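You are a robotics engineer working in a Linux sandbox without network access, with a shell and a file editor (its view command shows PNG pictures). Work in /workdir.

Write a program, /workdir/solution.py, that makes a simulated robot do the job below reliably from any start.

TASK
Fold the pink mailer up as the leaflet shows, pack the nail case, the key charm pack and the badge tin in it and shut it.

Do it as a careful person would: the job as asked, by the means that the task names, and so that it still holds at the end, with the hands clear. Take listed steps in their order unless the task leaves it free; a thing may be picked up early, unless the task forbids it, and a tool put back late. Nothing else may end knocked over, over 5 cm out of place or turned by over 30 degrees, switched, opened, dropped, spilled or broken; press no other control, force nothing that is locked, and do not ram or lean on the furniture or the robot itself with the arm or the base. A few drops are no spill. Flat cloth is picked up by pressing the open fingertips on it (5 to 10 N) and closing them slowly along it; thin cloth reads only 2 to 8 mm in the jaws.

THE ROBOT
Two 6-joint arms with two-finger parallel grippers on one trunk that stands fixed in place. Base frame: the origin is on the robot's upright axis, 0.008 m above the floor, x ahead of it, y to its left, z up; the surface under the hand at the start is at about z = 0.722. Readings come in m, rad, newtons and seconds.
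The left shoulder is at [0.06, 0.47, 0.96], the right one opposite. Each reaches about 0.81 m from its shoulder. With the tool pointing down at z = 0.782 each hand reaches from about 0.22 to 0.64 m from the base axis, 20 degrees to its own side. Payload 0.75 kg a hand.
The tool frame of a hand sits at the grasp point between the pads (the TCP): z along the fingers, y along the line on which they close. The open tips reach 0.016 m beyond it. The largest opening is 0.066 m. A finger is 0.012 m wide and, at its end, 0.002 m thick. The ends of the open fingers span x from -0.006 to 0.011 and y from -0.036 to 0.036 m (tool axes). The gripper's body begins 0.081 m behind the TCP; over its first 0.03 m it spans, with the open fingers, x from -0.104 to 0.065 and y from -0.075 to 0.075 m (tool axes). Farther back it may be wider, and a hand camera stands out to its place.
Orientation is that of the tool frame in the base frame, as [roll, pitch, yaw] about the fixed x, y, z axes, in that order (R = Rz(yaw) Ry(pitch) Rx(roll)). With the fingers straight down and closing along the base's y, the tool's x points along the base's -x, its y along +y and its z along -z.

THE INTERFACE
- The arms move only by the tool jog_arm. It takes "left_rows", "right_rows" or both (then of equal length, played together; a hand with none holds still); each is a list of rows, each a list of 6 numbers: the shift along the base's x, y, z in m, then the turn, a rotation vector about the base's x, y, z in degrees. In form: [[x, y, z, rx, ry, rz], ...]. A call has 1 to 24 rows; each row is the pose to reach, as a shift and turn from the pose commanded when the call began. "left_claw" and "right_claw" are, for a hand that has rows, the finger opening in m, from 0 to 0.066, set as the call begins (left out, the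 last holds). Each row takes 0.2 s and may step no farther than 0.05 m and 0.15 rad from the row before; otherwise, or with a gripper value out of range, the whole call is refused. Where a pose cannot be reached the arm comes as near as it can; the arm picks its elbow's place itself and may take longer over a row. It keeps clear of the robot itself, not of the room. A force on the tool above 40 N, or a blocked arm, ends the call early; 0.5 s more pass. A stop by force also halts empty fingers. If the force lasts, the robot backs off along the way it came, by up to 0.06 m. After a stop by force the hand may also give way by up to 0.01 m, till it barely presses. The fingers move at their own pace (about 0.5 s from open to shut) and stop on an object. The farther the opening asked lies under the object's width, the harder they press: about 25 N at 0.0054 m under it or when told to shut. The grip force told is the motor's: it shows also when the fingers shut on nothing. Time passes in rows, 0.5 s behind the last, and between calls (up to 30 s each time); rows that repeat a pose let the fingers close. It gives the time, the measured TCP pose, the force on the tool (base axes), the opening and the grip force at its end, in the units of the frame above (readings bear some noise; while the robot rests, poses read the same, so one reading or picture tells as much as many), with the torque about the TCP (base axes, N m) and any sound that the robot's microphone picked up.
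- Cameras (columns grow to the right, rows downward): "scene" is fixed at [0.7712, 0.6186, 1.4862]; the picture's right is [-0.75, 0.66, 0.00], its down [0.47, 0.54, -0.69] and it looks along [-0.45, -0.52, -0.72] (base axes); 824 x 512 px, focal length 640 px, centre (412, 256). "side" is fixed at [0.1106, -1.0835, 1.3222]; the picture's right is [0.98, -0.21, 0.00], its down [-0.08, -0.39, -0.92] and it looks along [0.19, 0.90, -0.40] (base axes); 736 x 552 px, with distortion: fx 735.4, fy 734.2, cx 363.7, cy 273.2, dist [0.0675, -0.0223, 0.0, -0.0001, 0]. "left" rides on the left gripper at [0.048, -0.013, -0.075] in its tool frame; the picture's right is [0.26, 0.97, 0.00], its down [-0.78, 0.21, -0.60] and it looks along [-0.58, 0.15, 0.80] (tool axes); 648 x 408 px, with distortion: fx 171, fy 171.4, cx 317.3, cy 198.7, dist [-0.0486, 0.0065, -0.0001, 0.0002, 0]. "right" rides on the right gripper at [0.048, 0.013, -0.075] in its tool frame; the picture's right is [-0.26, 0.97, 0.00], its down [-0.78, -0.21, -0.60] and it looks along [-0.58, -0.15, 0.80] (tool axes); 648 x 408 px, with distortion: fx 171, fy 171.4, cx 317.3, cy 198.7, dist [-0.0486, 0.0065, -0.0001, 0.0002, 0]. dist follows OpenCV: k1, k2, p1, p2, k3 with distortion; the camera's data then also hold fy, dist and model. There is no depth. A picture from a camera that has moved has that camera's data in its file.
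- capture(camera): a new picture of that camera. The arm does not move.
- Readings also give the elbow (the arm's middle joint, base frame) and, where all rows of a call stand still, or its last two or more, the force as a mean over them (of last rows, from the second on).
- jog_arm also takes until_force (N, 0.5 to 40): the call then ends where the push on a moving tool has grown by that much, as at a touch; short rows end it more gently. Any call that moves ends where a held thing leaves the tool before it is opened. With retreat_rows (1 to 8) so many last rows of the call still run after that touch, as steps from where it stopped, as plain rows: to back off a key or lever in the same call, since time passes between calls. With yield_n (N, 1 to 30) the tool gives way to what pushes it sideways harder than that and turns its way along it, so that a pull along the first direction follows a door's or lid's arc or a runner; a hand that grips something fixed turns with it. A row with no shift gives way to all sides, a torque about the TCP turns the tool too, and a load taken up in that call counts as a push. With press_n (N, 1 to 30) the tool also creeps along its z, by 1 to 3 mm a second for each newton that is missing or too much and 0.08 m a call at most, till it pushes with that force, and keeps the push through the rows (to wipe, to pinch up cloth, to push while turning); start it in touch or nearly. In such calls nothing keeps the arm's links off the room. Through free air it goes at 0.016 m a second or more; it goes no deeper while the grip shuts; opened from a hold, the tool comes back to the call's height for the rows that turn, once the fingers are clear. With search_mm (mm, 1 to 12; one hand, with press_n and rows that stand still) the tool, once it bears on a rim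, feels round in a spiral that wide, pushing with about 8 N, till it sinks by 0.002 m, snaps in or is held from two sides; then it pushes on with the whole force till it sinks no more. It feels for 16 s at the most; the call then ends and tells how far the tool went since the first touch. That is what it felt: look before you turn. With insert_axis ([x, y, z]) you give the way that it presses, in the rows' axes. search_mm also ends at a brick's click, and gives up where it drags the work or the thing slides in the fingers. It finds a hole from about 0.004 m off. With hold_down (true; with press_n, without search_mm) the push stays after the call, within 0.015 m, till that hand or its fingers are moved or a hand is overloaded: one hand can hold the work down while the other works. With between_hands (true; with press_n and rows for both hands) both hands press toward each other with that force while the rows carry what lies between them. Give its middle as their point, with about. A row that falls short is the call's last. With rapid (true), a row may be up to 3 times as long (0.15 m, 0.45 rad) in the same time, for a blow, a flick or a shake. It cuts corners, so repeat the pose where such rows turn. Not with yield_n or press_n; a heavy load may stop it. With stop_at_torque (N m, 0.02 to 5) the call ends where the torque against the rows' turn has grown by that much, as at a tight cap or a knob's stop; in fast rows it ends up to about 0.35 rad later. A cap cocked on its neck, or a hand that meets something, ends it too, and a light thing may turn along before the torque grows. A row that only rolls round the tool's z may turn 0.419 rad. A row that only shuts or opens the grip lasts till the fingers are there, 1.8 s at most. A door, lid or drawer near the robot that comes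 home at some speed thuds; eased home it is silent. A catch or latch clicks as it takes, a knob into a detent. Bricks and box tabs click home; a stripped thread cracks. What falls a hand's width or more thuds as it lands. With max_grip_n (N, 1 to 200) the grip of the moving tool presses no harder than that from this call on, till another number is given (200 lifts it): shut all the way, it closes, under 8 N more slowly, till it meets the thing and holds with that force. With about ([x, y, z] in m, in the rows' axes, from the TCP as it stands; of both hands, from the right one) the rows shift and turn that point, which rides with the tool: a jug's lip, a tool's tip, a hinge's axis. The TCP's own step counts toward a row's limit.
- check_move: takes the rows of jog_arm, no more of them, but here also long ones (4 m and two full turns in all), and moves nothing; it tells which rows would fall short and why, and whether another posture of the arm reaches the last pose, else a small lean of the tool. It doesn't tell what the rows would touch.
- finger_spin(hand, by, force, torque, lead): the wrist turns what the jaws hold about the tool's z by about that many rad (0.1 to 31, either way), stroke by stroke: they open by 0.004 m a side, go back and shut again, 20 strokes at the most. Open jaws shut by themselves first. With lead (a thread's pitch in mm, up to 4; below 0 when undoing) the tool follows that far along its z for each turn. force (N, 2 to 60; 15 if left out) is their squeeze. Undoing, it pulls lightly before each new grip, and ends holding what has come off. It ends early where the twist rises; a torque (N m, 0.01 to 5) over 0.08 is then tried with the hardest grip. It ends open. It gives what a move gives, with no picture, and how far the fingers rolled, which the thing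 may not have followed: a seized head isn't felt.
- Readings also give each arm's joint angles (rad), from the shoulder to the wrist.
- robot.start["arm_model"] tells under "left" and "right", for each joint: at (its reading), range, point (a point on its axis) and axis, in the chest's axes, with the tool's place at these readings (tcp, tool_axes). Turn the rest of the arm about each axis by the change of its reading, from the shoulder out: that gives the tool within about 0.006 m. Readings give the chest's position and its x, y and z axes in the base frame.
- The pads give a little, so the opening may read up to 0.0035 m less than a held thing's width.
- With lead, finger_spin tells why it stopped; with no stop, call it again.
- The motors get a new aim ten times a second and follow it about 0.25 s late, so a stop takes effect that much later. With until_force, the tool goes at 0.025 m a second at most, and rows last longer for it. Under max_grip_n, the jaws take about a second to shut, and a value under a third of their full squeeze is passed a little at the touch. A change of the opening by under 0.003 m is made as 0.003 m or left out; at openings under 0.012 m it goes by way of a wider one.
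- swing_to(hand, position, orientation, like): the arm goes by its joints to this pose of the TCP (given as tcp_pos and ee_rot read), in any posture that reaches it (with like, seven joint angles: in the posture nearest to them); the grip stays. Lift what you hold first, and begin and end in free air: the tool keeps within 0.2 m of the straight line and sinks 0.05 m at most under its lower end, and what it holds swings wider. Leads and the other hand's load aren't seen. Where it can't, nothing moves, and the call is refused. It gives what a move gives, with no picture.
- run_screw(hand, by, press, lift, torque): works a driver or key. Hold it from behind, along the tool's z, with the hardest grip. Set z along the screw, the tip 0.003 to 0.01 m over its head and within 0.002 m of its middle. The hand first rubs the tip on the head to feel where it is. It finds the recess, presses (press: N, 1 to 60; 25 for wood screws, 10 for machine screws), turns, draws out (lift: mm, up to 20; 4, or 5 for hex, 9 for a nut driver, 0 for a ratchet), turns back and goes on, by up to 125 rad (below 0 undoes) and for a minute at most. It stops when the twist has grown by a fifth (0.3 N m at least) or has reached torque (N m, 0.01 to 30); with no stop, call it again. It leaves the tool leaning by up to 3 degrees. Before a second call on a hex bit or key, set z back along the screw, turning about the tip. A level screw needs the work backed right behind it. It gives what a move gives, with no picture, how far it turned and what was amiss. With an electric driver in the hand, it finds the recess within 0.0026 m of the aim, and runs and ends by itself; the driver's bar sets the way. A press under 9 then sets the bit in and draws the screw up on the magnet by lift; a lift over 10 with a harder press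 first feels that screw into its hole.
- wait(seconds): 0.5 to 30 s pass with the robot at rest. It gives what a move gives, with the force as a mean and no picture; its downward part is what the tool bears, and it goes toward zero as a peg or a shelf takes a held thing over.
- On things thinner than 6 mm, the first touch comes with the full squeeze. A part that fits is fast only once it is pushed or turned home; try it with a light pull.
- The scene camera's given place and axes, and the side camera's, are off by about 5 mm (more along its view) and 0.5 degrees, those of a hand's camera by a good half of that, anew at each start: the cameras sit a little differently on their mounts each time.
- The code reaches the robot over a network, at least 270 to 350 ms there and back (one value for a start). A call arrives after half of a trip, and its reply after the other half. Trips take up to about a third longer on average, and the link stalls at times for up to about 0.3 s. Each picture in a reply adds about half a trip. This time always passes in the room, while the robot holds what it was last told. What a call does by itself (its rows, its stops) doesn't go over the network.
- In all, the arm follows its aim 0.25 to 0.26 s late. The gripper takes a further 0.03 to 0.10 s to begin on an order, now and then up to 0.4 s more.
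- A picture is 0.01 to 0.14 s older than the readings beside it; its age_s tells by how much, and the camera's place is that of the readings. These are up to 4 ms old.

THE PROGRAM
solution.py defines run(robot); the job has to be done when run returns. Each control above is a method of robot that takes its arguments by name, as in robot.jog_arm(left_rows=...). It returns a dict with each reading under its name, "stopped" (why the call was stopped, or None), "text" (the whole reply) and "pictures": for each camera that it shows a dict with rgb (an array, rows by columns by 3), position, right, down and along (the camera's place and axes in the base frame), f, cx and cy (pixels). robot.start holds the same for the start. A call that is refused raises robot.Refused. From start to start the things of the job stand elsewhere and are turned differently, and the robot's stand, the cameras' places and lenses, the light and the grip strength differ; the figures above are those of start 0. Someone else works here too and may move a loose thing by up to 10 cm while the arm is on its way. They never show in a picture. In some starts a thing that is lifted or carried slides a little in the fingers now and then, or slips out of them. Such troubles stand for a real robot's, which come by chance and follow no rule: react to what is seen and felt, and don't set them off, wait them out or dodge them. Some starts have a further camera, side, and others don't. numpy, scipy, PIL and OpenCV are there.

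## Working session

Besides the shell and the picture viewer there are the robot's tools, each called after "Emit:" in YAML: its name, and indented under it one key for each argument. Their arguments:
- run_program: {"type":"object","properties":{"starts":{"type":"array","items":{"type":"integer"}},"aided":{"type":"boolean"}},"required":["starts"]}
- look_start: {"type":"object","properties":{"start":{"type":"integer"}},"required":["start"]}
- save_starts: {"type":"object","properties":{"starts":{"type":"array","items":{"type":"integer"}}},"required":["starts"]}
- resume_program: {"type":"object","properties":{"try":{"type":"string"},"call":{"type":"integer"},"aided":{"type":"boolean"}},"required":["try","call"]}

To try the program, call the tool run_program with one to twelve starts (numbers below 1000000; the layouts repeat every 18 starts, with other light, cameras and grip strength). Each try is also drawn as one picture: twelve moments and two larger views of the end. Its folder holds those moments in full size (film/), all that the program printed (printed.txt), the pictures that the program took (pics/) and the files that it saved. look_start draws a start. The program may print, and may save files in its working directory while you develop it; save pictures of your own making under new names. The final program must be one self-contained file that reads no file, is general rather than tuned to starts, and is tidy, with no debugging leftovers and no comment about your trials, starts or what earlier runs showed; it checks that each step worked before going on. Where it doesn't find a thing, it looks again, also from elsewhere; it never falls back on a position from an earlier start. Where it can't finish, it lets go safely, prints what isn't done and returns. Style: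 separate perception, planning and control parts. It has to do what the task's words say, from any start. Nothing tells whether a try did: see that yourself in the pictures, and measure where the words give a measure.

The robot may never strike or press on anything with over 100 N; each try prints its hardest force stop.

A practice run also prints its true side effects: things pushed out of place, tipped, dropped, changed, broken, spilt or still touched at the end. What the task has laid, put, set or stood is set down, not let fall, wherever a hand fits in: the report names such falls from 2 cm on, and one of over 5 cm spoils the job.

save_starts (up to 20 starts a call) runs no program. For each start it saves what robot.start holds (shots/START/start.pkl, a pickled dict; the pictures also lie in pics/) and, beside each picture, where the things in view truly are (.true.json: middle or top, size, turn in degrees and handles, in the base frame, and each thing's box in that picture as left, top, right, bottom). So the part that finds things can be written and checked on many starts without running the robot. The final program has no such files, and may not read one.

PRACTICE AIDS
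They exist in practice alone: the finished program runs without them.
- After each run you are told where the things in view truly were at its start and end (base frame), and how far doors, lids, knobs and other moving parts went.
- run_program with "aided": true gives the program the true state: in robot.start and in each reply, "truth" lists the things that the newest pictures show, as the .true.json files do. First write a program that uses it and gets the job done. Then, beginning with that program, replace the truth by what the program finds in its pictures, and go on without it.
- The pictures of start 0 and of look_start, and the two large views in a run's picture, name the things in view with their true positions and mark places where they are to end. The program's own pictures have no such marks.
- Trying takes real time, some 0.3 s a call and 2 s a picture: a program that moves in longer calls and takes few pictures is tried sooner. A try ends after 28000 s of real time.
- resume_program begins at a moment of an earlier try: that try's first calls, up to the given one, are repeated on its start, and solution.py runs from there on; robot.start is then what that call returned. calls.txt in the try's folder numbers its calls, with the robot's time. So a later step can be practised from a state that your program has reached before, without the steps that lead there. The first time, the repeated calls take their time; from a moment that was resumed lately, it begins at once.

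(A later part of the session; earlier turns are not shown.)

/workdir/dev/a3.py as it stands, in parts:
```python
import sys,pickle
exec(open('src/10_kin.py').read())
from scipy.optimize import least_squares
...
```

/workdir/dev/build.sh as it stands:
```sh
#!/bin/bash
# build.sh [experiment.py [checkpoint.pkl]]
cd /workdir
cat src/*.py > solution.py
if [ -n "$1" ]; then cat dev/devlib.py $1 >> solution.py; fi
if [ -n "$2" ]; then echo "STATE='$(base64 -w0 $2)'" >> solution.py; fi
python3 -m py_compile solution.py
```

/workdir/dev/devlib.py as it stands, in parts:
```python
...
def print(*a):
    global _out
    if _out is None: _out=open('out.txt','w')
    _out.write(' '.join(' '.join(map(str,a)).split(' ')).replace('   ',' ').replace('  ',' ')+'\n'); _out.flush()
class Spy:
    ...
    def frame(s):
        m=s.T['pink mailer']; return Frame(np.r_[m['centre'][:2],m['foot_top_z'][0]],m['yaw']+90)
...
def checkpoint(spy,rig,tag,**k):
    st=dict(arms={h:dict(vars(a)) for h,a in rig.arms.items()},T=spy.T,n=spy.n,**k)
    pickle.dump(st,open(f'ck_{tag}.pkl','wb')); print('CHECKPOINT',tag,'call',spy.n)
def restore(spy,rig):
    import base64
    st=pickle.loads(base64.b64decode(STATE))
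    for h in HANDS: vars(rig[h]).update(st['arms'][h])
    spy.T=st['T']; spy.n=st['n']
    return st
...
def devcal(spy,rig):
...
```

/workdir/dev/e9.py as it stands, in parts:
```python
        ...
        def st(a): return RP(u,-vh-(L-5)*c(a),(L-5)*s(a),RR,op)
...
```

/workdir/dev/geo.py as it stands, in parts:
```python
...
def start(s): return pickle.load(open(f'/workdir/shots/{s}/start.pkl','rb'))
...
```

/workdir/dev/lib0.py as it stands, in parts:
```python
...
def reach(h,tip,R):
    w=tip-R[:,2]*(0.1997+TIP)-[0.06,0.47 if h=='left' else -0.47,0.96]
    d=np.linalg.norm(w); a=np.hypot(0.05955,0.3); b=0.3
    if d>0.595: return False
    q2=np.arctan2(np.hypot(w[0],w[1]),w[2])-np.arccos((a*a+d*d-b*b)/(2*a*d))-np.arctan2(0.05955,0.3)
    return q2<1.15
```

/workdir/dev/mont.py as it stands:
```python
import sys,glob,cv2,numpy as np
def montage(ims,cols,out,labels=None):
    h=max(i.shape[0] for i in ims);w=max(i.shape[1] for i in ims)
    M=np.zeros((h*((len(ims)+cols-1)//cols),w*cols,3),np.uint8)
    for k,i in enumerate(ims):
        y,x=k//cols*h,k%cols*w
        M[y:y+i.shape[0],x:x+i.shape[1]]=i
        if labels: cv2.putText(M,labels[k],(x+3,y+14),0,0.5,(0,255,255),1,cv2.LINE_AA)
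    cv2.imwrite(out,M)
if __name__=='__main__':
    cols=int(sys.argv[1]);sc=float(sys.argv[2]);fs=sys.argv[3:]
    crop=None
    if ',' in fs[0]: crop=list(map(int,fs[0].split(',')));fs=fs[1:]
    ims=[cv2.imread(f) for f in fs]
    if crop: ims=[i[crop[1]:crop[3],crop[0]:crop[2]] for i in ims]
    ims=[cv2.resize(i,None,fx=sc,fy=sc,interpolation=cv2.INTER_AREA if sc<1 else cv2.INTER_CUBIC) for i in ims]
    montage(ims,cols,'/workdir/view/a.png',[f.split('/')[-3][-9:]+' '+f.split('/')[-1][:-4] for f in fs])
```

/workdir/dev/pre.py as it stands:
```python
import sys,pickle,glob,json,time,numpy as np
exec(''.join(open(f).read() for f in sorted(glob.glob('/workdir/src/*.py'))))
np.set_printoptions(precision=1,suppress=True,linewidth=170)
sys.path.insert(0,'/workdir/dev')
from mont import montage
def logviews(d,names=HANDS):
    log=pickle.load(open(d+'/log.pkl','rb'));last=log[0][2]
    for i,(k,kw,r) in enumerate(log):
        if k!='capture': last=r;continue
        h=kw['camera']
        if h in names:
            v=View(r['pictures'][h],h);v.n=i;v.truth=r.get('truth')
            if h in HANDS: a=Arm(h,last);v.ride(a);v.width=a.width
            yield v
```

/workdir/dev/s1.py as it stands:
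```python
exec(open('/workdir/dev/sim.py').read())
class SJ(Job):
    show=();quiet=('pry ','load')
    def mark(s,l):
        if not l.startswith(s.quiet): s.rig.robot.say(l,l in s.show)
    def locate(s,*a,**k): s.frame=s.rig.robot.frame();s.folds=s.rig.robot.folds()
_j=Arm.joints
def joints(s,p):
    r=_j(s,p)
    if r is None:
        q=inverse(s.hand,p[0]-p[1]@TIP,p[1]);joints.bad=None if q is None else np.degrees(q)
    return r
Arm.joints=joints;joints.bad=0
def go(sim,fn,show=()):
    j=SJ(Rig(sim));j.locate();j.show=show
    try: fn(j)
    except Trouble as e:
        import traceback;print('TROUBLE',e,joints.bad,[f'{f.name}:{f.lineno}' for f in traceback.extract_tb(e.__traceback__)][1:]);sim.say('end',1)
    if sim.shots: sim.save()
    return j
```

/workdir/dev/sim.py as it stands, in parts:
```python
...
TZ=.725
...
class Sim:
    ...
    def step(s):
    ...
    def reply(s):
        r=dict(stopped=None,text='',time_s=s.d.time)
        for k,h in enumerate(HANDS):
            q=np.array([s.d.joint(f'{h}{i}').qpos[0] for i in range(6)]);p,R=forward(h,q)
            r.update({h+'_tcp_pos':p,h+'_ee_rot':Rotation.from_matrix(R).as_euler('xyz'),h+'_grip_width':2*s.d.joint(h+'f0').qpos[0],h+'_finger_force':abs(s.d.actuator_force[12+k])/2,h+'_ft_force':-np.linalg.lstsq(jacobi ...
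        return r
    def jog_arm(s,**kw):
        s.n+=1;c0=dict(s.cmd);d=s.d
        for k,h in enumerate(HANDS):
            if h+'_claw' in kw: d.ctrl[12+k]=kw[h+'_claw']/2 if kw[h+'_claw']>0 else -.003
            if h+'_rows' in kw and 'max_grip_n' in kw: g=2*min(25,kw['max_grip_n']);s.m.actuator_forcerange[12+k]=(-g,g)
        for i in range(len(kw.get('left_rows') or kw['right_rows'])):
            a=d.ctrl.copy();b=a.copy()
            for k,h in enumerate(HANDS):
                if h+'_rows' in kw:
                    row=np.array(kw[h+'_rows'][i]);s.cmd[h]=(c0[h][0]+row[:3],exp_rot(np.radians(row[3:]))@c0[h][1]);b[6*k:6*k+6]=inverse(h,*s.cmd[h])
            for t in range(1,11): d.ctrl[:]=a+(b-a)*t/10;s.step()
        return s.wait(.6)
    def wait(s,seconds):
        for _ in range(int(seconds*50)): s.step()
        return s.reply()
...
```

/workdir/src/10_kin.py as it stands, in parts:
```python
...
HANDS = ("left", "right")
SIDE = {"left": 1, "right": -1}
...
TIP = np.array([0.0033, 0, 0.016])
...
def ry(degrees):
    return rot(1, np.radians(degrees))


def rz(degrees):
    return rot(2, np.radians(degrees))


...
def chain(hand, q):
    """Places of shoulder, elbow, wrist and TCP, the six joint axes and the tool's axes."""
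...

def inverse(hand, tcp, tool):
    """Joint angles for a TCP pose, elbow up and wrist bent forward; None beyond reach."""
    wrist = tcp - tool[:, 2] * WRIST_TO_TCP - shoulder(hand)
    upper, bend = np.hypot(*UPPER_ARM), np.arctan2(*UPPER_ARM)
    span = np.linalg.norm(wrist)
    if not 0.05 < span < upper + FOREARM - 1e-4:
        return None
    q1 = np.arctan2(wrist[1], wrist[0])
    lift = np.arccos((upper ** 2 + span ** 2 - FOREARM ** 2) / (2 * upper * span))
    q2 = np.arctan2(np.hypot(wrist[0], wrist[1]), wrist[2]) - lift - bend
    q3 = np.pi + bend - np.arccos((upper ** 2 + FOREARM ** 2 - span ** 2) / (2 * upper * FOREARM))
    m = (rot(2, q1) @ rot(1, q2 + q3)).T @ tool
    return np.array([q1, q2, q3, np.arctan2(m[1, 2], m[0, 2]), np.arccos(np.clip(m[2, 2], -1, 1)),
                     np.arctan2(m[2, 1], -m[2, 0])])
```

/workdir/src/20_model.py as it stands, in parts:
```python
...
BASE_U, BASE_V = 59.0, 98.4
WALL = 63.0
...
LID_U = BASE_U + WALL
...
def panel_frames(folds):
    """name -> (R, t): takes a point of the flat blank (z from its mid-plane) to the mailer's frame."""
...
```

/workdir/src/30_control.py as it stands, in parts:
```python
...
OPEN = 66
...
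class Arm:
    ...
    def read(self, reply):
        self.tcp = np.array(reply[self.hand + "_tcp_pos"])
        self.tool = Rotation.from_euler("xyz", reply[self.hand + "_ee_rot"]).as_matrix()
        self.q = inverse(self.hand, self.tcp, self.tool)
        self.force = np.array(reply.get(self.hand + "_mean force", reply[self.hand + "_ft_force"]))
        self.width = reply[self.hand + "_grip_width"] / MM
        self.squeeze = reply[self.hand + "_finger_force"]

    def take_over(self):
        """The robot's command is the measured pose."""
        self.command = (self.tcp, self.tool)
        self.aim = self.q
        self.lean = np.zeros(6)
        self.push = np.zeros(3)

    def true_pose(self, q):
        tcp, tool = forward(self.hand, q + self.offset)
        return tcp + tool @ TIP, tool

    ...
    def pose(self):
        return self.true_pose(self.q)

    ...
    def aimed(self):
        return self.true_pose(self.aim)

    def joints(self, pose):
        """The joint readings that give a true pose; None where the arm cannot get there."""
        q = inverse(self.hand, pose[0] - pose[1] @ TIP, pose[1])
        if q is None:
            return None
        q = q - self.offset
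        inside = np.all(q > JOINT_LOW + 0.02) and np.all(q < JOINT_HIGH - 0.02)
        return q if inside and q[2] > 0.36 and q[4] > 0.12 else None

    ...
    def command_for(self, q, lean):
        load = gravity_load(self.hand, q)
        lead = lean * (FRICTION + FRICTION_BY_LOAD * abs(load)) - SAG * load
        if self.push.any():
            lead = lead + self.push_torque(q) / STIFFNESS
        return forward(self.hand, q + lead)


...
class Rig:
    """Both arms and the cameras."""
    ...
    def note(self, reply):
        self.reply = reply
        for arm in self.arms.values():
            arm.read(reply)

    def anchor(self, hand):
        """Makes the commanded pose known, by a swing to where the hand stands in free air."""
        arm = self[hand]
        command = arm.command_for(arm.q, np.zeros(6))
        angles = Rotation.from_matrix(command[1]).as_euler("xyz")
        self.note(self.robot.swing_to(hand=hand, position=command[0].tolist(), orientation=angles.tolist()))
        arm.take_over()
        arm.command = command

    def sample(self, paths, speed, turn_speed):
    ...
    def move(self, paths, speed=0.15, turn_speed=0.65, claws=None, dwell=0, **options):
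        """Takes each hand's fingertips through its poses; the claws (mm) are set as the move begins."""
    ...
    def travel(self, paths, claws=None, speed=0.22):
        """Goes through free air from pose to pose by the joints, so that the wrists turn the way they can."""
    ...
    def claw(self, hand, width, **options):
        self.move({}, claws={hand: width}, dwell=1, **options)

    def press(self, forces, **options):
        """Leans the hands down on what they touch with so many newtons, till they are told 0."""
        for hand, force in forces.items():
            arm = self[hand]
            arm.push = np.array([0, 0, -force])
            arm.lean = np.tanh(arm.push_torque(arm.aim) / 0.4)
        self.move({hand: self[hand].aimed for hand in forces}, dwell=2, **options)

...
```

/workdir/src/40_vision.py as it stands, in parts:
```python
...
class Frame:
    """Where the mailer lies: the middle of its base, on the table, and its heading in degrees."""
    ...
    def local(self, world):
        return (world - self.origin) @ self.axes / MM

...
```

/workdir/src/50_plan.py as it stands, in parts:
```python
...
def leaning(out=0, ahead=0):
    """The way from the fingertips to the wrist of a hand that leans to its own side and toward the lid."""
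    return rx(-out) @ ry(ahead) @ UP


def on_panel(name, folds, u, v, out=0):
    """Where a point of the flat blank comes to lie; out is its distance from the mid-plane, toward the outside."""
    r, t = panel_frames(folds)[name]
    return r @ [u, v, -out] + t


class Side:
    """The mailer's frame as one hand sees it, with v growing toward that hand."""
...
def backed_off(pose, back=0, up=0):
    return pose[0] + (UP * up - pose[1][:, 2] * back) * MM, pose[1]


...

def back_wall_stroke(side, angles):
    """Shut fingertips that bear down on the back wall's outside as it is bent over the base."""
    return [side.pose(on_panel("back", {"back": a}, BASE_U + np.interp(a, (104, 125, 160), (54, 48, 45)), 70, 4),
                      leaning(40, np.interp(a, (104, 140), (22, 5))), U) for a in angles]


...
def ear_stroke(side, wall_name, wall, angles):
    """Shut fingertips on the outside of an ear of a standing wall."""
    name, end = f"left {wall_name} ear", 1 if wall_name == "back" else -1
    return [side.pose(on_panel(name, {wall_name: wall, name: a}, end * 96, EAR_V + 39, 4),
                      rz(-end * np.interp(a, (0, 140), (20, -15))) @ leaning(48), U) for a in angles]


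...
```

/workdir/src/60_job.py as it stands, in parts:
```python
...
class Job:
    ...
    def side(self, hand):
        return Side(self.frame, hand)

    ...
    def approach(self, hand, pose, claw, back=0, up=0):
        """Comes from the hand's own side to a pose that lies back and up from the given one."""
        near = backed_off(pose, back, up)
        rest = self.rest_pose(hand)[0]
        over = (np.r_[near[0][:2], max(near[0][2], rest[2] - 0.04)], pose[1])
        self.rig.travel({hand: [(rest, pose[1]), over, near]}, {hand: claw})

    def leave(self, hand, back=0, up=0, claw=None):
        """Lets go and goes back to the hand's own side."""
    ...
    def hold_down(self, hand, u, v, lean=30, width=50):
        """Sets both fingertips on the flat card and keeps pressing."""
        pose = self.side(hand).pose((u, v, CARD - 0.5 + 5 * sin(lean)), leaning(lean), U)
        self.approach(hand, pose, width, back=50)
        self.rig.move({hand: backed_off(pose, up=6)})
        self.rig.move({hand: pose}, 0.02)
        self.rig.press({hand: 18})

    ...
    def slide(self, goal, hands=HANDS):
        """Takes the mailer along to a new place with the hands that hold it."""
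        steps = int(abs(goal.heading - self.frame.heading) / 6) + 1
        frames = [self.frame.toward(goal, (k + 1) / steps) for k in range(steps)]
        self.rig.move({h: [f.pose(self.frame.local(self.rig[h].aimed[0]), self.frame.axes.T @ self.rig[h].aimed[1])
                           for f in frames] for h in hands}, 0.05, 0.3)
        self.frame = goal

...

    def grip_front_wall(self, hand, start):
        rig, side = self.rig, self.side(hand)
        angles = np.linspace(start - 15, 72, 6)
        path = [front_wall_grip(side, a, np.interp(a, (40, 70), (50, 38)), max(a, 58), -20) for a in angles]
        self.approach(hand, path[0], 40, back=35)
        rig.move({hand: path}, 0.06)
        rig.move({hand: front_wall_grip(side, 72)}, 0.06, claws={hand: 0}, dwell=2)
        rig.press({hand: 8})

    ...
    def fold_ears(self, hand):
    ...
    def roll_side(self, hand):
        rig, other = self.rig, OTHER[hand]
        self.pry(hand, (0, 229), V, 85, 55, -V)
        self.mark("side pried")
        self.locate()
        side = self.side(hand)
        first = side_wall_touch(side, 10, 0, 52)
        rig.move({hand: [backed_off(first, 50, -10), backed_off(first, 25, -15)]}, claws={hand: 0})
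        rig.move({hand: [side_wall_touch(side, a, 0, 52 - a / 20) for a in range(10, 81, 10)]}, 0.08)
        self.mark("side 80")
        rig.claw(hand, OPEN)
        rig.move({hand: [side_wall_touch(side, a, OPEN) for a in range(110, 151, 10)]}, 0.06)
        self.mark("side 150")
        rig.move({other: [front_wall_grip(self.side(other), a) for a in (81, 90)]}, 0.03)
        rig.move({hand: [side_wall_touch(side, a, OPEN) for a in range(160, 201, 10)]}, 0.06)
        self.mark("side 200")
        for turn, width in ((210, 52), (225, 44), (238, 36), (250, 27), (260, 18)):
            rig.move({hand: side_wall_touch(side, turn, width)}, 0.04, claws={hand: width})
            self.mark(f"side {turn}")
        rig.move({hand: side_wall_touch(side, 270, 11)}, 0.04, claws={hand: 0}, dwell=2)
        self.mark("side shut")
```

```bash
cd /workdir && python3 - <<'E'
import re
def sub(f,a,b,n=1):
    s=open(f).read(); assert a in s,(f,a); open(f,'w').write(s.replace(a,b) if n==0 else s.replace(a,b,n))
sub('src/10_kin.py','''def inverse(hand, tcp, tool):
    """Joint angles for a TCP pose, elbow up and wrist bent forward; None beyond reach."""''','''def inverse(hand, tcp, tool, bent=1):
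    """Joint angles for a TCP pose, elbow up and wrist bent forward (1) or back (-1); None beyond reach."""''')
sub('src/10_kin.py','''    return np.array([q1, q2, q3, np.arctan2(m[1, 2], m[0, 2]), np.arccos(np.clip(m[2, 2], -1, 1)),
                     np.arctan2(m[2, 1], -m[2, 0])])''','''    return np.array([q1, q2, q3, np.arctan2(bent * m[1, 2], bent * m[0, 2]), bent * np.arccos(np.clip(m[2, 2], -1, 1)),
                     np.arctan2(bent * m[2, 1], -bent * m[2, 0])])''')
f='src/30_control.py'
sub(f,'''        self.q = inverse(self.hand, self.tcp, self.tool)''','''        self.angles = reply[self.hand + "_joint angles"]
        self.bent = 1 if self.angles[5] >= 0 else -1
        self.q = inverse(self.hand, self.tcp, self.tool, self.bent)''')
sub(f,'pose[1] @ TIP, pose[1])','pose[1] @ TIP, pose[1], self.bent)')
sub(f,'q[4] > 0.12','abs(q[4]) > 0.12')
sub(f,'''    def anchor(self, hand):
        """Makes the commanded pose known, by a swing to where the hand stands in free air."""
        arm = self[hand]
        command = arm.command_for(arm.q, np.zeros(6))
        angles = Rotation.from_matrix(command[1]).as_euler("xyz")
        self.note(self.robot.swing_to(hand=hand, position=command[0].tolist(), orientation=angles.tolist()))
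        arm.take_over()
        arm.command = command
''','''    def anchor(self, hand, **posture):
        """Makes the commanded pose known, by a swing to where the hand stands in free air."""
        arm = self[hand]
        command = arm.command_for(arm.q, np.zeros(6))
        angles = Rotation.from_matrix(command[1]).as_euler("xyz")
        self.note(self.robot.swing_to(hand=hand, position=command[0].tolist(), orientation=angles.tolist(), **posture))
        arm.take_over()
        arm.command = command

    def bend_wrist(self, hand, bent):
        """Changes to the posture with the wrist bent forward (1) or back (-1), out on the hand's own side."""
        arm = self[hand]
        if arm.bent != bent:
            s = SIDE[hand]
            self.travel({hand: arm.true_pose(np.radians([-15 * s, -15, 125, -90 * s, 25, 90 * s]))})
            like = np.array(arm.angles)
            like[[4, 6]] -= np.pi * np.sign(like[[4, 6]])
            like[5] *= -1
            self.anchor(hand, like=like.tolist())
''')
f='dev/sim.py'
sub(f,"r.update({h+'_tcp_pos':p,","r.update({h+'_joint angles':np.insert(q,2,0),h+'_tcp_pos':p,")
sub(f,"b[6*k:6*k+6]=inverse(h,*s.cmd[h])","b[6*k:6*k+6]=inverse(h,*s.cmd[h],np.sign(a[6*k+4]))")
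sub(f,"    def wait(s,seconds):","""    def swing_to(s,hand,position,orientation,like=None):
        k=HANDS.index(hand);a=s.d.ctrl.copy();b=a.copy();s.cmd[hand]=(np.array(position),Rotation.from_euler('xyz',orientation).as_matrix())
        b[6*k:6*k+6]=inverse(hand,*s.cmd[hand],np.sign(like[5] if like else a[6*k+4]))
        for t in range(1,101): s.d.ctrl[:]=a+(b-a)*t/100;s.step()
        return s.wait(.6)
    def wait(s,seconds):""")
open('dev/ed.py','w').write('''def sub(f,a,b,n=1):
    import glob
    f=(glob.glob(f'/workdir/src/{f}*')+[f])[0]
    s=open(f).read(); assert a in s,(f,a); open(f,'w').write(s.replace(a,b) if n==0 else s.replace(a,b,n))
def put(f,text,after=None):
    """replace (or add) whole defs, given with their indentation"""
    import re,glob
    f=(glob.glob(f'/workdir/src/{f}*')+[f])[0]
    text=text.strip('\\n')+'\\n';ind=re.match(' *',text).group()
    s=open(f).read()
    def span(name):
        m=re.search(rf'^{ind}(def|class) {name}\\b.*\\n((({ind} .*)|)\\n)*',s,re.M)
        return m and (m.start(),m.start()+len(m.group().rstrip('\\n'))+1)
    for part in re.split(rf'^(?={ind}(?:def|class) )',text,flags=re.M)[1:]:
        name=re.match(r' *\\w+ (\\w+)',part).group(1);part=part.rstrip('\\n')+'\\n';sp=span(name);gap='\\n' if ind else '\\n\\n'
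        if sp: s=s[:sp[0]]+part+s[sp[1]:]
        else:
            e=span(after)[1] if after else len(s.rstrip('\\n'))+1
            s=s[:e]+gap+part+s[e:]
        after=name
    open(f,'w').write(s)
def drop(f,*names):
    import re,glob
    f=(glob.glob(f'/workdir/src/{f}*')+[f])[0];s=open(f).read()
    for name in names:
        s,n=re.subn(rf'^( *)(def|class) {name}\\b.*\\n(((\\1 .*)|)\\n)*','',s,1,re.M);assert n,name
    open(f,'w').write(s)
''')
E
cat > /tmp/q.py <<'E'
exec(open('/workdir/dev/pre.py').read())
q=np.radians([-15,-15,125,-90,25,90]);print(chain('left',q)[0]*1000)
def grip(side,wall,ear,d=63):
    name="left back ear";r=panel_frames({"back":wall,name:ear})[name][0]
    return side.pose(on_panel(name,{"back":wall,name:ear},94,119),r@[cos(d),sin(d),0],-r[:,2])
for x,ws in((.25,(0,30,70)),(.40,(0,30,70,90,110,130,150,162))):
  for w in ws:
    e=np.interp(w,(20,70,100,160),(44,0,0,-42));p=grip(Side(Frame((x,0,.725),0),'left'),w,e)
    print(x,w,e,np.degrees(inverse('left',p[0]-p[1]@TIP,p[1],-1)).round())
E
python3 /tmp/q.py
```

```text
[[  60.   470.   960. ]
 [  40.6  475.2 1265.2]
 [ 312.9  402.2 1162.6]
 [ 455.3  276.7 1100.7]]
0.25 0 44.0 [ -30.   48.   95.  119.  -63. -156.]
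0.25 30 35.2 [ -33.   36.  116.   95.  -43. -111.]
0.25 70 0.0 [-28.  43. 120.  80. -60. -41.]
0.4 0 44.0 [ -22.   72.   42.  130.  -85. -177.]
0.4 30 35.2 [ -24.   51.   80.  119.  -55. -136.]
0.4 70 0.0 [-20.  55.  85. 100. -65. -67.]
0.4 90 0.0 [-22.  49.  98.  88. -56. -38.]
0.4 110 -7.0 [-23.  47. 103.  82. -53. -12.]
0.4 130 -21.0 [-25.  44. 104.  87. -47.   7.]
0.4 150 -35.0 [-30.  39. 108.  85. -34.  27.]
0.4 162 -42.0 [-34.  37. 112.  71. -25.  48.]
```

```bash
cd /workdir && cat > /tmp/q.py <<'E'
exec(open('/workdir/dev/pre.py').read())
def grip(side,wall,ear,d=63):
    name="left back ear";r=panel_frames({"back":wall,name:ear})[name][0]
    return side.pose(on_panel(name,{"back":wall,name:ear},98,119),r@[cos(d),sin(d),0],-r[:,2])
for d in (63,70):
 for x,y,h in((.25,0,0),(.33,0,0),(.40,0,0),(.40,0,15),(.40,0,25),(.40,.06,15),(.43,0,20)):
  o=[]
  for w,e in ((0,44),(162,-40)):
    p=grip(Side(Frame((x,y,.725),h),'left'),w,e,d)
    q=inverse('left',p[0]-p[1]@TIP,p[1],-1);o.append(None if q is None else np.degrees(q).round())
  print(d,x,y,h,*o)
E
python3 /tmp/q.py; cat dev/survey.py | head -20
```

```text
63 0.25 0 0 [ -30.   49.   94.  119.  -64. -156.] [-53.  29. 138.  21. -35.  84.]
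63 0.33 0 0 [ -25.   58.   71.  126.  -73. -166.] [-41.  32. 127.  44. -30.  70.]
63 0.4 0 0 [ -22.   73.   39.  130.  -86. -178.] [-34.  37. 114.  66. -27.  53.]
63 0.4 0 15 [ -21.   56.   78.  120.  -65. -168.] [-43.  34. 123.  20. -25.  80.]
63 0.4 0 25 [ -21.   48.   95.  108.  -54. -160.] [-51.  33. 126. -11. -26.  95.]
63 0.4 0.06 15 [ -14.   53.   83.  122.  -67. -162.] [-35.  31. 132.  29. -31.  79.]
63 0.43 0 20 [ -20.   56.   77.  118.  -62. -169.] [-43.  35. 120.  12. -22.  83.]
70 0.25 0 0 [ -30.   45.  101.  114.  -56. -151.] [-48.  30. 136.  41. -36.  71.]
70 0.33 0 0 [ -26.   53.   80.  123.  -64. -162.] [-37.  34. 124.  64. -33.  55.]
70 0.4 0 0 [ -22.   65.   55.  128.  -74. -172.] [-31.  39. 110.  83. -33.  39.]
70 0.4 0 15 [ -22.   51.   86.  115.  -56. -163.] [-39.  34. 122.  43. -27.  61.]
70 0.4 0 25 [ -23.   45.  101.  102.  -46. -155.] [-46.  33. 126.  13. -27.  77.]
70 0.4 0.06 15 [ -15.   49.   91.  117.  -58. -157.] [-30.  32. 129.  49. -33.  64.]
70 0.43 0 20 [ -21.   51.   85.  113.  -53. -165.] [-39.  35. 119.  37. -24.  63.]
import json,glob,pickle,numpy as np
from PIL import Image
for s in range(18):
    T={}
    for f in glob.glob(f'shots/{s}/pics/*.true.json'):
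        for t in json.load(open(f))['things']: T[t['name']]=t
    d=pickle.load(open(f'shots/{s}/start.pkl','rb'))
    print(s,list(d['pictures']),d['pictures']['scene']['position'],d['pictures']['scene']['f'],d['pictures']['scene']['rgb'].shape)
    for n in ['pink mailer','nail case','key charm pack','badge tin']:
        t=T.get(n)
        if t: print('    ',n,t['centre'],t['size'],t['yaw'],t['foot_top_z'])
    if s==0: print(list(T))
ims=[Image.open(f'shots/{s}/pics/000_scene.png').resize((618,384)) for s in range(18)]
for k in range(2):
    M=Image.new('RGB',(618*3,384*3))
    for i in range(9): M.paste(ims[k*9+i],((i%3)*618,(i//3)*384))
    M.save(f'view/m{k}.png')
```

```bash
cd /workdir
cat > /tmp/e.py <<'E'
exec(open('/workdir/dev/ed.py').read())
put('50','''
def back_ear_grip(side, wall):
    """A pinch on the back ear; the ear is turned so that the hand stays above the table at every angle of the wall."""
    name = "left back ear"
    folds = {"back": wall, name: np.interp(wall, (20, 80, 95, 162), (44, 0, 0, -40))}
    r = panel_frames(folds)[name][0]
    return side.pose(on_panel(name, folds, 98, 117), r @ [cos(66), sin(66), 0], -r[:, 2])


def front_wall_grip(side, wall, height=38, finger=0):
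    """The jaws astride the front wall's upper edge."""
    r = ry(wall)
    return side.pose(on_panel("front", {"front": wall}, -BASE_U - height, 45), r @ [-cos(18), sin(18), 0],
                     r[:, 2], finger)
''')
drop('50','back_wall_stroke')
drop('60','grip_front_wall')
put('60','''
    def pry(self, hand, edge, outward, length, angle, jaw, back, keep=False):
        """Lifts a flat flap by a fingertip that is set on the table and pushed against its cut edge."""
        rig, arm, side = self.rig, self.rig[hand], self.side(hand)
        crease = np.r_[edge, 0] - outward * length
        corner = 5 * abs(np.cross(jaw, UP) @ back)

        def touch(radius, turn, width):
            place = crease + radius * (outward * cos(turn) + UP * sin(turn)) + UP * corner
            return side.pose(place, back, jaw, (jaw @ outward) * width / 2)

        self.approach(hand, touch(length + 4, 0, 40), 40, up=7)
        rig.move({hand: touch(length + 4, 0, 40)}, 0.02)
        rig.press({hand: 3})
        for width in (29, 24, 20, 16):
            rig.claw(hand, width)
            self.mark("load")
            if arm.squeeze > 1.2:
                break
        arm.push = np.zeros(3)
        radius = length + 4 - (40 - width) / 2 - 2
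        least = radius - 14
        for rise in (0, 2.5, 5, 8, 12, 16, 21, 27, 34, 42, 50, 58, 66, 76, 88, 100):
            turn = min(np.degrees(rise / length), angle)
            rig.move({hand: touch(radius, turn, width)}, 0.02)
            self.mark(f"pry {turn:.0f} {radius - length:.0f}")
            radius = max(least, radius - np.clip(2.2 - arm.squeeze, -2, 2) * (0.6 if rise < 5 else 1.5))
            if turn == angle:
                break
        if not keep:
            rig.move({hand: touch(length + 12, turn * 0.85, width)}, 0.05)
            rig.move({hand: touch(length + 16, turn * 0.45, width)}, 0.1)

    def raise_back_wall(self, goal):
        rig = self.rig
        self.hold_down("right", -15, 60, width=OPEN)
        self.pry("left", (76, 149.5), V, 54.5, 70, V, leaning(12))
        self.leave("left", up=30)
        self.mark("ear pried")
        self.locate()
        rig.bend_wrist("left", -1)
        grip = back_ear_grip(self.side("left"), 0)
        self.approach("left", backed_off(grip, 45, -4), 30)
        rig.move({"left": grip}, 0.06)
        rig.claw("left", 0)
        self.mark("ear gripped")

        def turn(*angles, **options):
            rig.move({"left": [back_ear_grip(self.side("left"), a) for a in np.linspace(*angles, 9)[1:]]},
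                     turn_speed=0.4, **options)
            self.mark(f"back {angles[1]}")

        turn(0, 65)
        rig.press({"right": 5})
        self.slide(goal)
        self.mark("slid")
        self.leave("right", back=70)
        turn(65, 110)
        turn(110, 162, dwell=5)
        turn(162, 83)
        self.leave("left", back=50, claw=30)
        rig.bend_wrist("left", 1)
        self.mark("back done")

    def raise_front_wall(self):
        rig, side = self.rig, self.side("left")
        self.hold_down("right", -12, 70, lean=38, width=40)
        self.pry("left", (-LID_U, 45), -U, WALL, 80, U, leaning(18, -12), keep=True)
        self.mark("front pried")
        rig.move({"left": front_wall_grip(side, 80, finger=2 - rig["left"].width / 2)}, 0.03)
        rig.move({"left": front_wall_grip(side, 80)}, 0.04, claws={"left": 0}, dwell=2)
        rig.press({"left": 8})
        self.mark("front held")
        self.leave("right", back=70)
''')
sub('60','self.pry(hand, (0, 229), V, 85, 55, -V)','self.pry(hand, (0, 229), V, 85, 55, -V, leaning(12))')
sub('dev/s1.py','p[1]);joints','p[1],s.bent);joints')
E
python3 /tmp/e.py; cat > /tmp/t.py <<'E'
exec(open('/workdir/dev/s1.py').read())
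def f(j):
    j.raise_back_wall(Frame((.40,0,TZ),0)); j.locate(); j.raise_front_wall(); j.locate()
    j.fold_ears('right'); j.roll_side('right')
go(Sim((.33,0,0)),f,('back 162','front held','side 150','side shut'))
E
time python3 /tmp/t.py
```

```text
ear pried t34 (331,-1,-1) tilt0 lbe=34 | base/Rf0:6 base/Rf1:6 table/Lf0:7 Lback ear/Lf0:11
ear gripped t48 (331,-1,-1) tilt0 lbe=44 | base/Rf0:5 base/Rf1:4 Lback ear/Lf0:17 Lback ear/Lf1:19
back 65 t52 (331,-1,-1) tilt0 back=64 lid=-3 lbe=10 | base/Rf0:8 base/Rf1:7 Lback ear/Lf0:20 Lback ear/Lf1:18
slid t55 (395,3,-2) tilt0 | base/Rf0:5 base/Rf1:14 Lback ear/Lf0:20 Lback ear/Lf1:19
back 110 t64 (377,13,-13) tilt1 back=107 lid=2 lbe=-0 | base/Rf1:3 Lback ear/Lf0:20 Lback ear/Lf1:22
back 162 t69 (348,16,-23) tilt10 back=140 lid=5 lfe=10 lbe=-40 lo=10 rbe=-14 ro=-3 | Lback ear/Lf0:24 Lback ear/Lf1:23 Lwing/Lf1:3
back 83 t74 (414,-8,10) tilt0 back=81 lid=-1 lfe=3 lbe=-13 lo=2 rbe=-0 ro=0 | Lwing/Lf1:4 Lback ear/Lf0:24 Lback ear/Lf1:22
back done t83 (414,-8,10) tilt0 back=72 lbe=-10 |
front pried t114 (428,-11,4) tilt0 front=8 | base/Rf0:19 base/Rf1:11 table/Lf1:7 front/Lf1:8 front/Lf0:7
front held t118 (428,-11,3) tilt0 | base/Rf0:10 base/Rf1:6
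TROUBLE the right hand cannot reach its work [ 32.3  31.2 137.9 130.9  40.3 177.4] ['f:4', 'fold_ears:799', 'approach:692', 'travel:357']
end t122 (428,-10,3) tilt0 | base/Rf0:9 base/Rf1:3<string>:26: DeprecationWarning: 'count' is passed as positional argument

real	0m21.784s
user	0m21.913s
sys	0m0.032s
```

View /workdir/view/a.png

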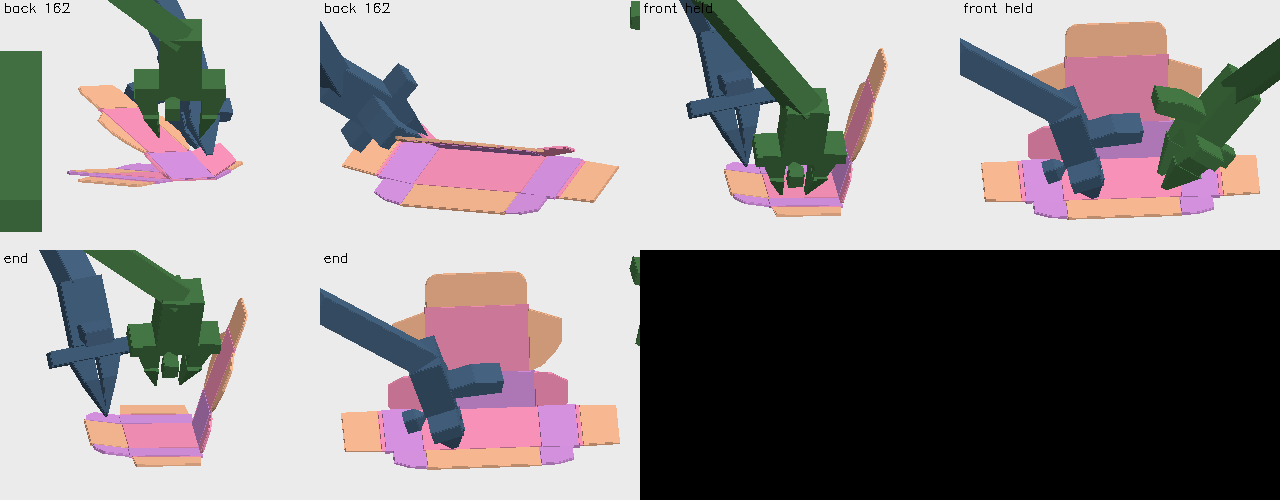

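```bash
cd /workdir && sed -i "s/'',s,1,re.M)/'',s,count=1,flags=re.M)/" dev/ed.py && cat > /tmp/e.py <<'E'
exec(open('/workdir/dev/ed.py').read())
sub('60','''        self.leave("right", back=70)
        turn(65, 110)''','''        self.leave("right", back=70)
        self.hold_down("right", 10, 178, width=OPEN)
        turn(65, 110)''')
sub('60','''        rig.bend_wrist("left", 1)
''','''        rig.bend_wrist("left", 1)
        self.leave("right", back=50)
''')
sub('60','self.hold_down("right", -15, 60, width=OPEN)','self.hold_down("right", 0, 60, width=OPEN)')
sub('60','self.hold_down("right", -12, 70, lean=38, width=40)','self.hold_down("right", -14, 0, lean=38, width=50)')
sub('50','rz(-end * np.interp(a, (0, 140), (20, -15))) @ leaning(48), U)','rz(-end * np.interp(a, (0, 140), (20, -15))) @ leaning(44), rz(-40) @ U)')
E
python3 /tmp/e.py; time python3 /tmp/t.py
```

```text
ear pried t34 (331,-1,-1) tilt0 lbe=35 | base/Rf0:6 base/Rf1:6 table/Lf0:7 Lback ear/Lf0:11
ear gripped t48 (331,-1,-1) tilt0 lbe=44 | base/Rf0:6 base/Rf1:5 Lback ear/Lf0:18 Lback ear/Lf1:19
back 65 t52 (330,-1,-0) tilt0 back=64 lid=-3 lbe=9 | base/Rf0:9 base/Rf1:7 Lback ear/Lf0:20 Lback ear/Lf1:19
slid t55 (396,4,-2) tilt0 lbe=11 | base/Rf0:5 base/Rf1:16 Lback ear/Lf0:20 Lback ear/Lf1:20
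back 110 t69 (381,17,-13) tilt0 back=108 lid=2 lbe=-0 | base/Rf1:4 Lback ear/Lf0:21 Lback ear/Lf1:23 Rinner/Rf0:20
back 162 t74 (380,15,-12) tilt0 back=149 lid=5 lbe=-38 rbe=-58 ro=-2 | Lback ear/Lf0:22 Lback ear/Lf1:26 Rinner/Rf0:20
back 83 t79 (377,16,-12) tilt1 back=81 lid=-1 lbe=7 rbe=-10 | Lback ear/Lf0:22 Lback ear/Lf1:25 Rinner/Rf0:20
back done t92 (377,16,-11) tilt0 back=76 lbe=-0 ro=0 | Rinner/Rf0:19
front pried t123 (380,15,-12) tilt0 front=72 | base/Rf0:7 base/Rf1:6 table/Lf1:11 front/Lf1:8 front/Rroot0:3
front held t127 (380,14,-13) tilt0 front=74 | base/Rf0:7 base/Rf1:13 front/Lf1:28 front/Rroot0:15 front/Lf0:27
TROUBLE the right hand cannot reach its work [  61.    17.7  141.5 -178.3   23.3  127.9] ['f:4', 'fold_ears:801', 'approach:692', 'travel:357']
end t132 (381,20,-10) tilt0 | base/Rf0:3 base/Rf1:3 front/Lf0:29 front/Lf1:25 front/Rroot0:7
real	0m29.367s
user	0m29.441s
sys	0m0.060s
```

```bash
cd /workdir && cat >> dev/devlib.py <<'E'
class DJ(Job):
    """job with truth for places; logs at marks"""
    quiet=('pry ','load');cams=('scene',);old={}
    def state(s):
        spy=s.rig.robot;m=spy.T['pink mailer'];now={n:t['now'] for n,t in spy.T.items() if 'now' in t}
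        ch=' '.join((''.join(w[0] for w in n.split()[2:]))+f'={a:.0f}' for n,a in sorted(now.items()) if abs(a-s.old.get(n,0))>1.5);s.old={n:a if abs(a-s.old.get(n,0))>1.5 else s.old.get(n,0) for n,a in now.items()}
        return f"({m['centre'][0]*1000:.0f},{m['centre'][1]*1000:.0f},{m['yaw']+90:.0f}{' tilt%d'%m['tilt'] if m['tilt'] else ''}){'' if 'pink mailer' in spy.fresh else '?'} {ch}"
    def mark(s,l):
        spy=s.rig.robot
        if l.startswith(s.quiet):
            s.trail=getattr(s,'trail','')+f"{l[4:]}:{min(a.squeeze for a in s.rig.arms.values() if a.squeeze==max(b.squeeze*(b.width>9) for b in s.rig.arms.values())):.1f} ";return
        if getattr(s,'trail',''): print('  ',s.trail);s.trail=''
        for c in s.cams:
            if c in HANDS or c in s.fixed: spy.capture(camera=c)
        print(spy.n,l,f"t{s.rig.reply['time_s']:.0f}",s.state(),'|',*[f"{h[0]} w{a.width:.0f} q{a.squeeze:.0f} F{np.int32(a.force)} e{np.int32(np.round((a.pose[0]-a.aimed[0])*1000))}" for h,a in s.rig.arms.items() if np.linalg.norm(s.frame.local(a.pose[0]))<265])
    def locate(s,*a,**k):
        spy=s.rig.robot
        for c in s.fixed[::-1]: spy.capture(camera=c)
        F=spy.frame()
        if np.linalg.norm((F.origin-s.frame.origin)[:2])>.0012 or abs(F.heading-s.frame.heading)>.7: s.frame=Frame(np.r_[F.origin[:2],s.frame.origin[2]],F.heading)
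        s.folds=truefolds(spy.T)
    def ck(s,tag): checkpoint(s.rig.robot,s.rig,tag,F=(s.frame.origin,s.frame.heading),job={k:v for k,v in vars(s).items() if k in('folds','fixed')})
def truefolds(T):
    return {n[12:].replace('lid wing','wing').replace('wall top','top').replace(' wall','').replace(' flap',''):t['now'] for n,t in T.items() if 'now' in t}
def begin(spy,cls=None):
    rig=Rig(spy);j=(cls or DJ)(rig)
    if 'STATE' in globals(): st=restore(spy,rig);j.frame=Frame(*st['F']);vars(j).update(st['job'])
    else: j.fixed=[c for c in spy.start['pictures'] if c not in HANDS];j.frame=devcal(spy,rig);j.ck('cal')
    return j
E
sed -i "/checkpoint(spy,rig,'cal',F=(F2/d" dev/devlib.py
cat > dev/e10.py <<'E'
def main(spy):
    j=begin(spy); j.locate()
    j.raise_back_wall(Frame((.40,0,j.frame.origin[2]),0)); j.locate(); j.ck('back')
    j.raise_front_wall(); j.locate(); j.ck('front')
E
python3 - <<'E'
exec(open('/workdir/dev/ed.py').read())
sub('60','self.hold_down("right", -14, 0, lean=38, width=50)','self.hold_down("right", -12, 10, lean=30, width=36)')
E
dev/build.sh dev/e10.py
```

```text
(no output)
```

Emit:
run_program:
  starts: [8,11]
  aided: true

```text
start 8: the program ran to its end; ended at 228 s after 127 calls; force stops 0; side effects: none; picture: runs/016_start8/film.png
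truly, at the start (base frame, m): pink mailer middle [0.322, 0.01, 0.737], turned -88.0 degrees; nail case middle [0.356, -0.318, 0.744], turned 114.0 degrees; pink mailer inside top [0.326, 0.01, 0.739], turned -88.0 degrees; key charm pack middle [0.466, -0.349, 0.745], turned 92.0 degrees; badge tin middle [0.431, 0.263, 0.745], turned 9.0 degrees; pink mailer right inner wall middle [0.33, -0.189, 0.737], turned to 0.0 degrees (shut 90.0, open 0.0); pink mailer right wall top middle [0.328, -0.155, 0.737], turned to 0.0 degrees (shut 90.0, open 0.0); pink mailer right outer wall middle [0.327, -0.12, 0.737], turned to -0.0 degrees (shut 90.0, open 0.0); pink mailer front wall middle [0.232, 0.006, 0.737], turned to -0.0 degrees (shut 90.0, open 0.0); pink mailer right front ear middle [0.238, -0.115, 0.737], turned to -0.0 degrees (shut 90.0, open 0.0); pink mailer left front ear middle [0.228, 0.127, 0.737], turned to -0.0 degrees (shut 90.0, open 0.0); pink mailer left outer wall middle [0.316, 0.14, 0.737], turned to -0.0 degrees (shut 90.0, open 0.0); pink mailer right back ear middle [0.416, -0.108, 0.737], turned to 0.0 degrees (shut 90.0, open 0.0); pink mailer left wall top middle [0.315, 0.175, 0.737], turned to 0.0 degrees (shut 90.0, open 0.0); pink mailer back wall middle [0.412, 0.014, 0.737], turned to -0.0 degrees (shut 90.0, open 0.0); pink mailer left back ear middle [0.406, 0.135, 0.737], turned to 0.0 degrees (shut 90.0, open 0.0)
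truly, at the end (base frame, m): pink mailer middle [0.397, 0.007, 0.737], turned -96.0 degrees; nail case middle [0.356, -0.318, 0.744], turned 114.0 degrees; pink mailer inside top [0.401, 0.007, 0.739], turned -96.0 degrees; key charm pack middle [0.466, -0.349, 0.745], turned 92.0 degrees; badge tin middle [0.433, 0.266, 0.745], turned 14.0 degrees; pink mailer front wall middle [0.307, 0.016, 0.737], turned to 0.3 degrees (shut 90.0, open 0.0); pink mailer left front ear middle [0.321, 0.136, 0.738], turned to 0.9 degrees (shut 90.0, open 0.0); pink mailer left outer wall middle [0.41, 0.136, 0.737], turned to 0.2 degrees (shut 90.0, open 0.0); pink mailer left wall top middle [0.414, 0.171, 0.738], turned to 0.0 degrees (shut 90.0, open 0.0); pink mailer back wall middle [0.462, 0.001, 0.768], turned to 79.3 degrees (shut 90.0, open 0.0); pink mailer left back ear middle [0.472, 0.121, 0.767], turned to 3.1 degrees (shut 90.0, open 0.0); pink mailer left inner wall middle [0.417, 0.205, 0.738], turned to -0.0 degrees (shut 90.0, open 0.0); pink mailer left lid wing middle [0.489, 0.109, 0.856], turned to 0.0 degrees (shut 90.0, open 0.0); pink mailer right inner wall middle [0.377, -0.191, 0.737], turned to 0.1 degrees (shut 90.0, open 0.0); pink mailer lid middle [0.478, -0.001, 0.856], turned to -0.0 degrees (shut 90.0, open 0.0); pink mailer right front ear middle [0.296, -0.105, 0.738], turned to 1.2 degrees (shut 90.0, open 0.0)
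truly, parts that move: pink mailer right inner wall turns from 90 (shut) to 0 (open) degrees: 0 at the start, 0 to 1.9 on the way, 0.1 at the end; pink mailer right wall top turns from 90 (shut) to 0 (open) degrees: 0 at the start, -0.2 to 1.2 on the way, -0.1 at the end; pink mailer right outer wall turns from 90 (shut) to 0 (open) degrees: -0 at the start, -4.1 to 1.2 on the way, 0.1 at the end; pink mailer front wall turns from 90 (shut) to 0 (open) degrees: -0 at the start, -0 to 0.3 on the way, 0.3 at the end; pink mailer right front ear turns from 90 (shut) to 0 (open) degrees: -0 at the start, -0 to 1.3 on the way, 1.2 at the end; pink mailer left front ear turns from 90 (shut) to 0 (open) degrees: -0 at the start, -0 to 0.9 on the way, 0.9 at the end; pink mailer left outer wall turns from 90 (shut) to 0 (open) degrees: -0 at the start, -0 to 1 on the way, 0.2 at the end; pink mailer right back ear turns from 90 (shut) to 0 (open) degrees: 0 at the start, -23.2 to 0 on the way, -9.2 at the end

start 11: the program ran to its end; ended at 115 s after 64 calls; force stops 0; side effects: order box is still touched; picture: runs/016_start11/film.png
truly, at the start (base frame, m): pink mailer middle [0.329, -0.038, 0.727], turned -92.0 degrees; nail case middle [0.423, -0.422, 0.734], turned -85.0 degrees; pink mailer inside top [0.333, -0.038, 0.728], turned -92.0 degrees; key charm pack middle [0.515, -0.44, 0.734], turned -65.0 degrees; badge tin middle [0.293, 0.294, 0.734], turned 176.0 degrees; pink mailer left outer wall middle [0.334, 0.092, 0.727], turned to -0.0 degrees (shut 90.0, open 0.0); pink mailer left wall top middle [0.335, 0.127, 0.727], turned to 0.0 degrees (shut 90.0, open 0.0); pink mailer left back ear middle [0.423, 0.08, 0.727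], turned to 0.0 degrees (shut 90.0, open 0.0); pink mailer left front ear middle [0.245, 0.087, 0.727], turned to -0.0 degrees (shut 90.0, open 0.0); pink mailer left inner wall middle [0.336, 0.161, 0.727], turned to 0.0 degrees (shut 90.0, open 0.0); pink mailer back wall middle [0.42, -0.041, 0.727], turned to -0.0 degrees (shut 90.0, open 0.0); pink mailer right inner wall middle [0.323, -0.237, 0.727], turned to 0.0 degrees (shut 90.0, open 0.0); pink mailer front wall middle [0.239, -0.034, 0.727], turned to 0.0 degrees (shut 90.0, open 0.0); pink mailer right wall top middle [0.324, -0.202, 0.727], turned to 0.0 degrees (shut 90.0, open 0.0); pink mailer right back ear middle [0.414, -0.162, 0.727], turned to 0.0 degrees (shut 90.0, open 0.0); pink mailer left lid wing middle [0.513, 0.066, 0.727], turned to 0.0 degrees (shut 90.0, open 0.0)
truly, at the end (base frame, m): pink mailer middle [0.331, -0.039, 0.727], turned -93.0 degrees; nail case middle [0.423, -0.422, 0.734], turned -85.0 degrees; pink mailer inside top [0.335, -0.039, 0.728], turned -93.0 degrees; key charm pack middle [0.515, -0.44, 0.734], turned -65.0 degrees; badge tin middle [0.293, 0.294, 0.734], turned 176.0 degrees; pink mailer right outer wall middle [0.324, -0.169, 0.727], turned to 0.0 degrees (shut 90.0, open 0.0); pink mailer right wall top middle [0.322, -0.203, 0.727], turned to -0.0 degrees (shut 90.0, open 0.0); pink mailer right front ear middle [0.235, -0.155, 0.727], turned to 0.0 degrees (shut 90.0, open 0.0); pink mailer right back ear middle [0.414, -0.164, 0.727], turned to 0.0 degrees (shut 90.0, open 0.0); pink mailer front wall middle [0.24, -0.034, 0.727], turned to 0.0 degrees (shut 90.0, open 0.0); pink mailer back wall middle [0.421, -0.043, 0.727], turned to 0.0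 degrees (shut 90.0, open 0.0); pink mailer right inner wall middle [0.321, -0.238, 0.727], turned to -0.0 degrees (shut 90.0, open 0.0); pink mailer right lid wing middle [0.505, -0.158, 0.727], turned to 0.0 degrees (shut 90.0, open 0.0); pink mailer lid middle [0.51, -0.048, 0.727], turned to 0.0 degrees (shut 90.0, open 0.0); pink mailer left outer wall middle [0.337, 0.091, 0.727], turned to -0.0 degrees (shut 90.0, open 0.0); pink mailer left back ear middle [0.425, 0.074, 0.741], turned to 31.7 degrees (shut 90.0, open 0.0)
truly, parts that move: pink mailer left outer wall turns from 90 (shut) to 0 (open) degrees: -0 at the start, -0 to -0 on the way, -0 at the end; pink mailer left wall top turns from 90 (shut) to 0 (open) degrees: 0 at the start, 0 to 0 on the way, 0 at the end; pink mailer left back ear turns from 90 (shut) to 0 (open) degrees: 0 at the start, 0 to 64.7 on the way, 31.7 at the end; pink mailer left front ear turns from 90 (shut) to 0 (open) degrees: -0 at the start, -0 to -0 on the way, 0 at the end; pink mailer left inner wall turns from 90 (shut) to 0 (open) degrees: 0 at the start, 0 to 0 on the way, -0 at the end; pink mailer back wall turns from 90 (shut) to 0 (open) degrees: -0 at the start, -0 to -0 on the way, 0 at the end; pink mailer right inner wall turns from 90 (shut) to 0 (open) degrees: 0 at the start, 0 to 0 on the way, -0 at the end; pink mailer front wall turns from 90 (shut) to 0 (open) degrees: 0 at the start, 0 to 0 on the way, 0 at the end
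```

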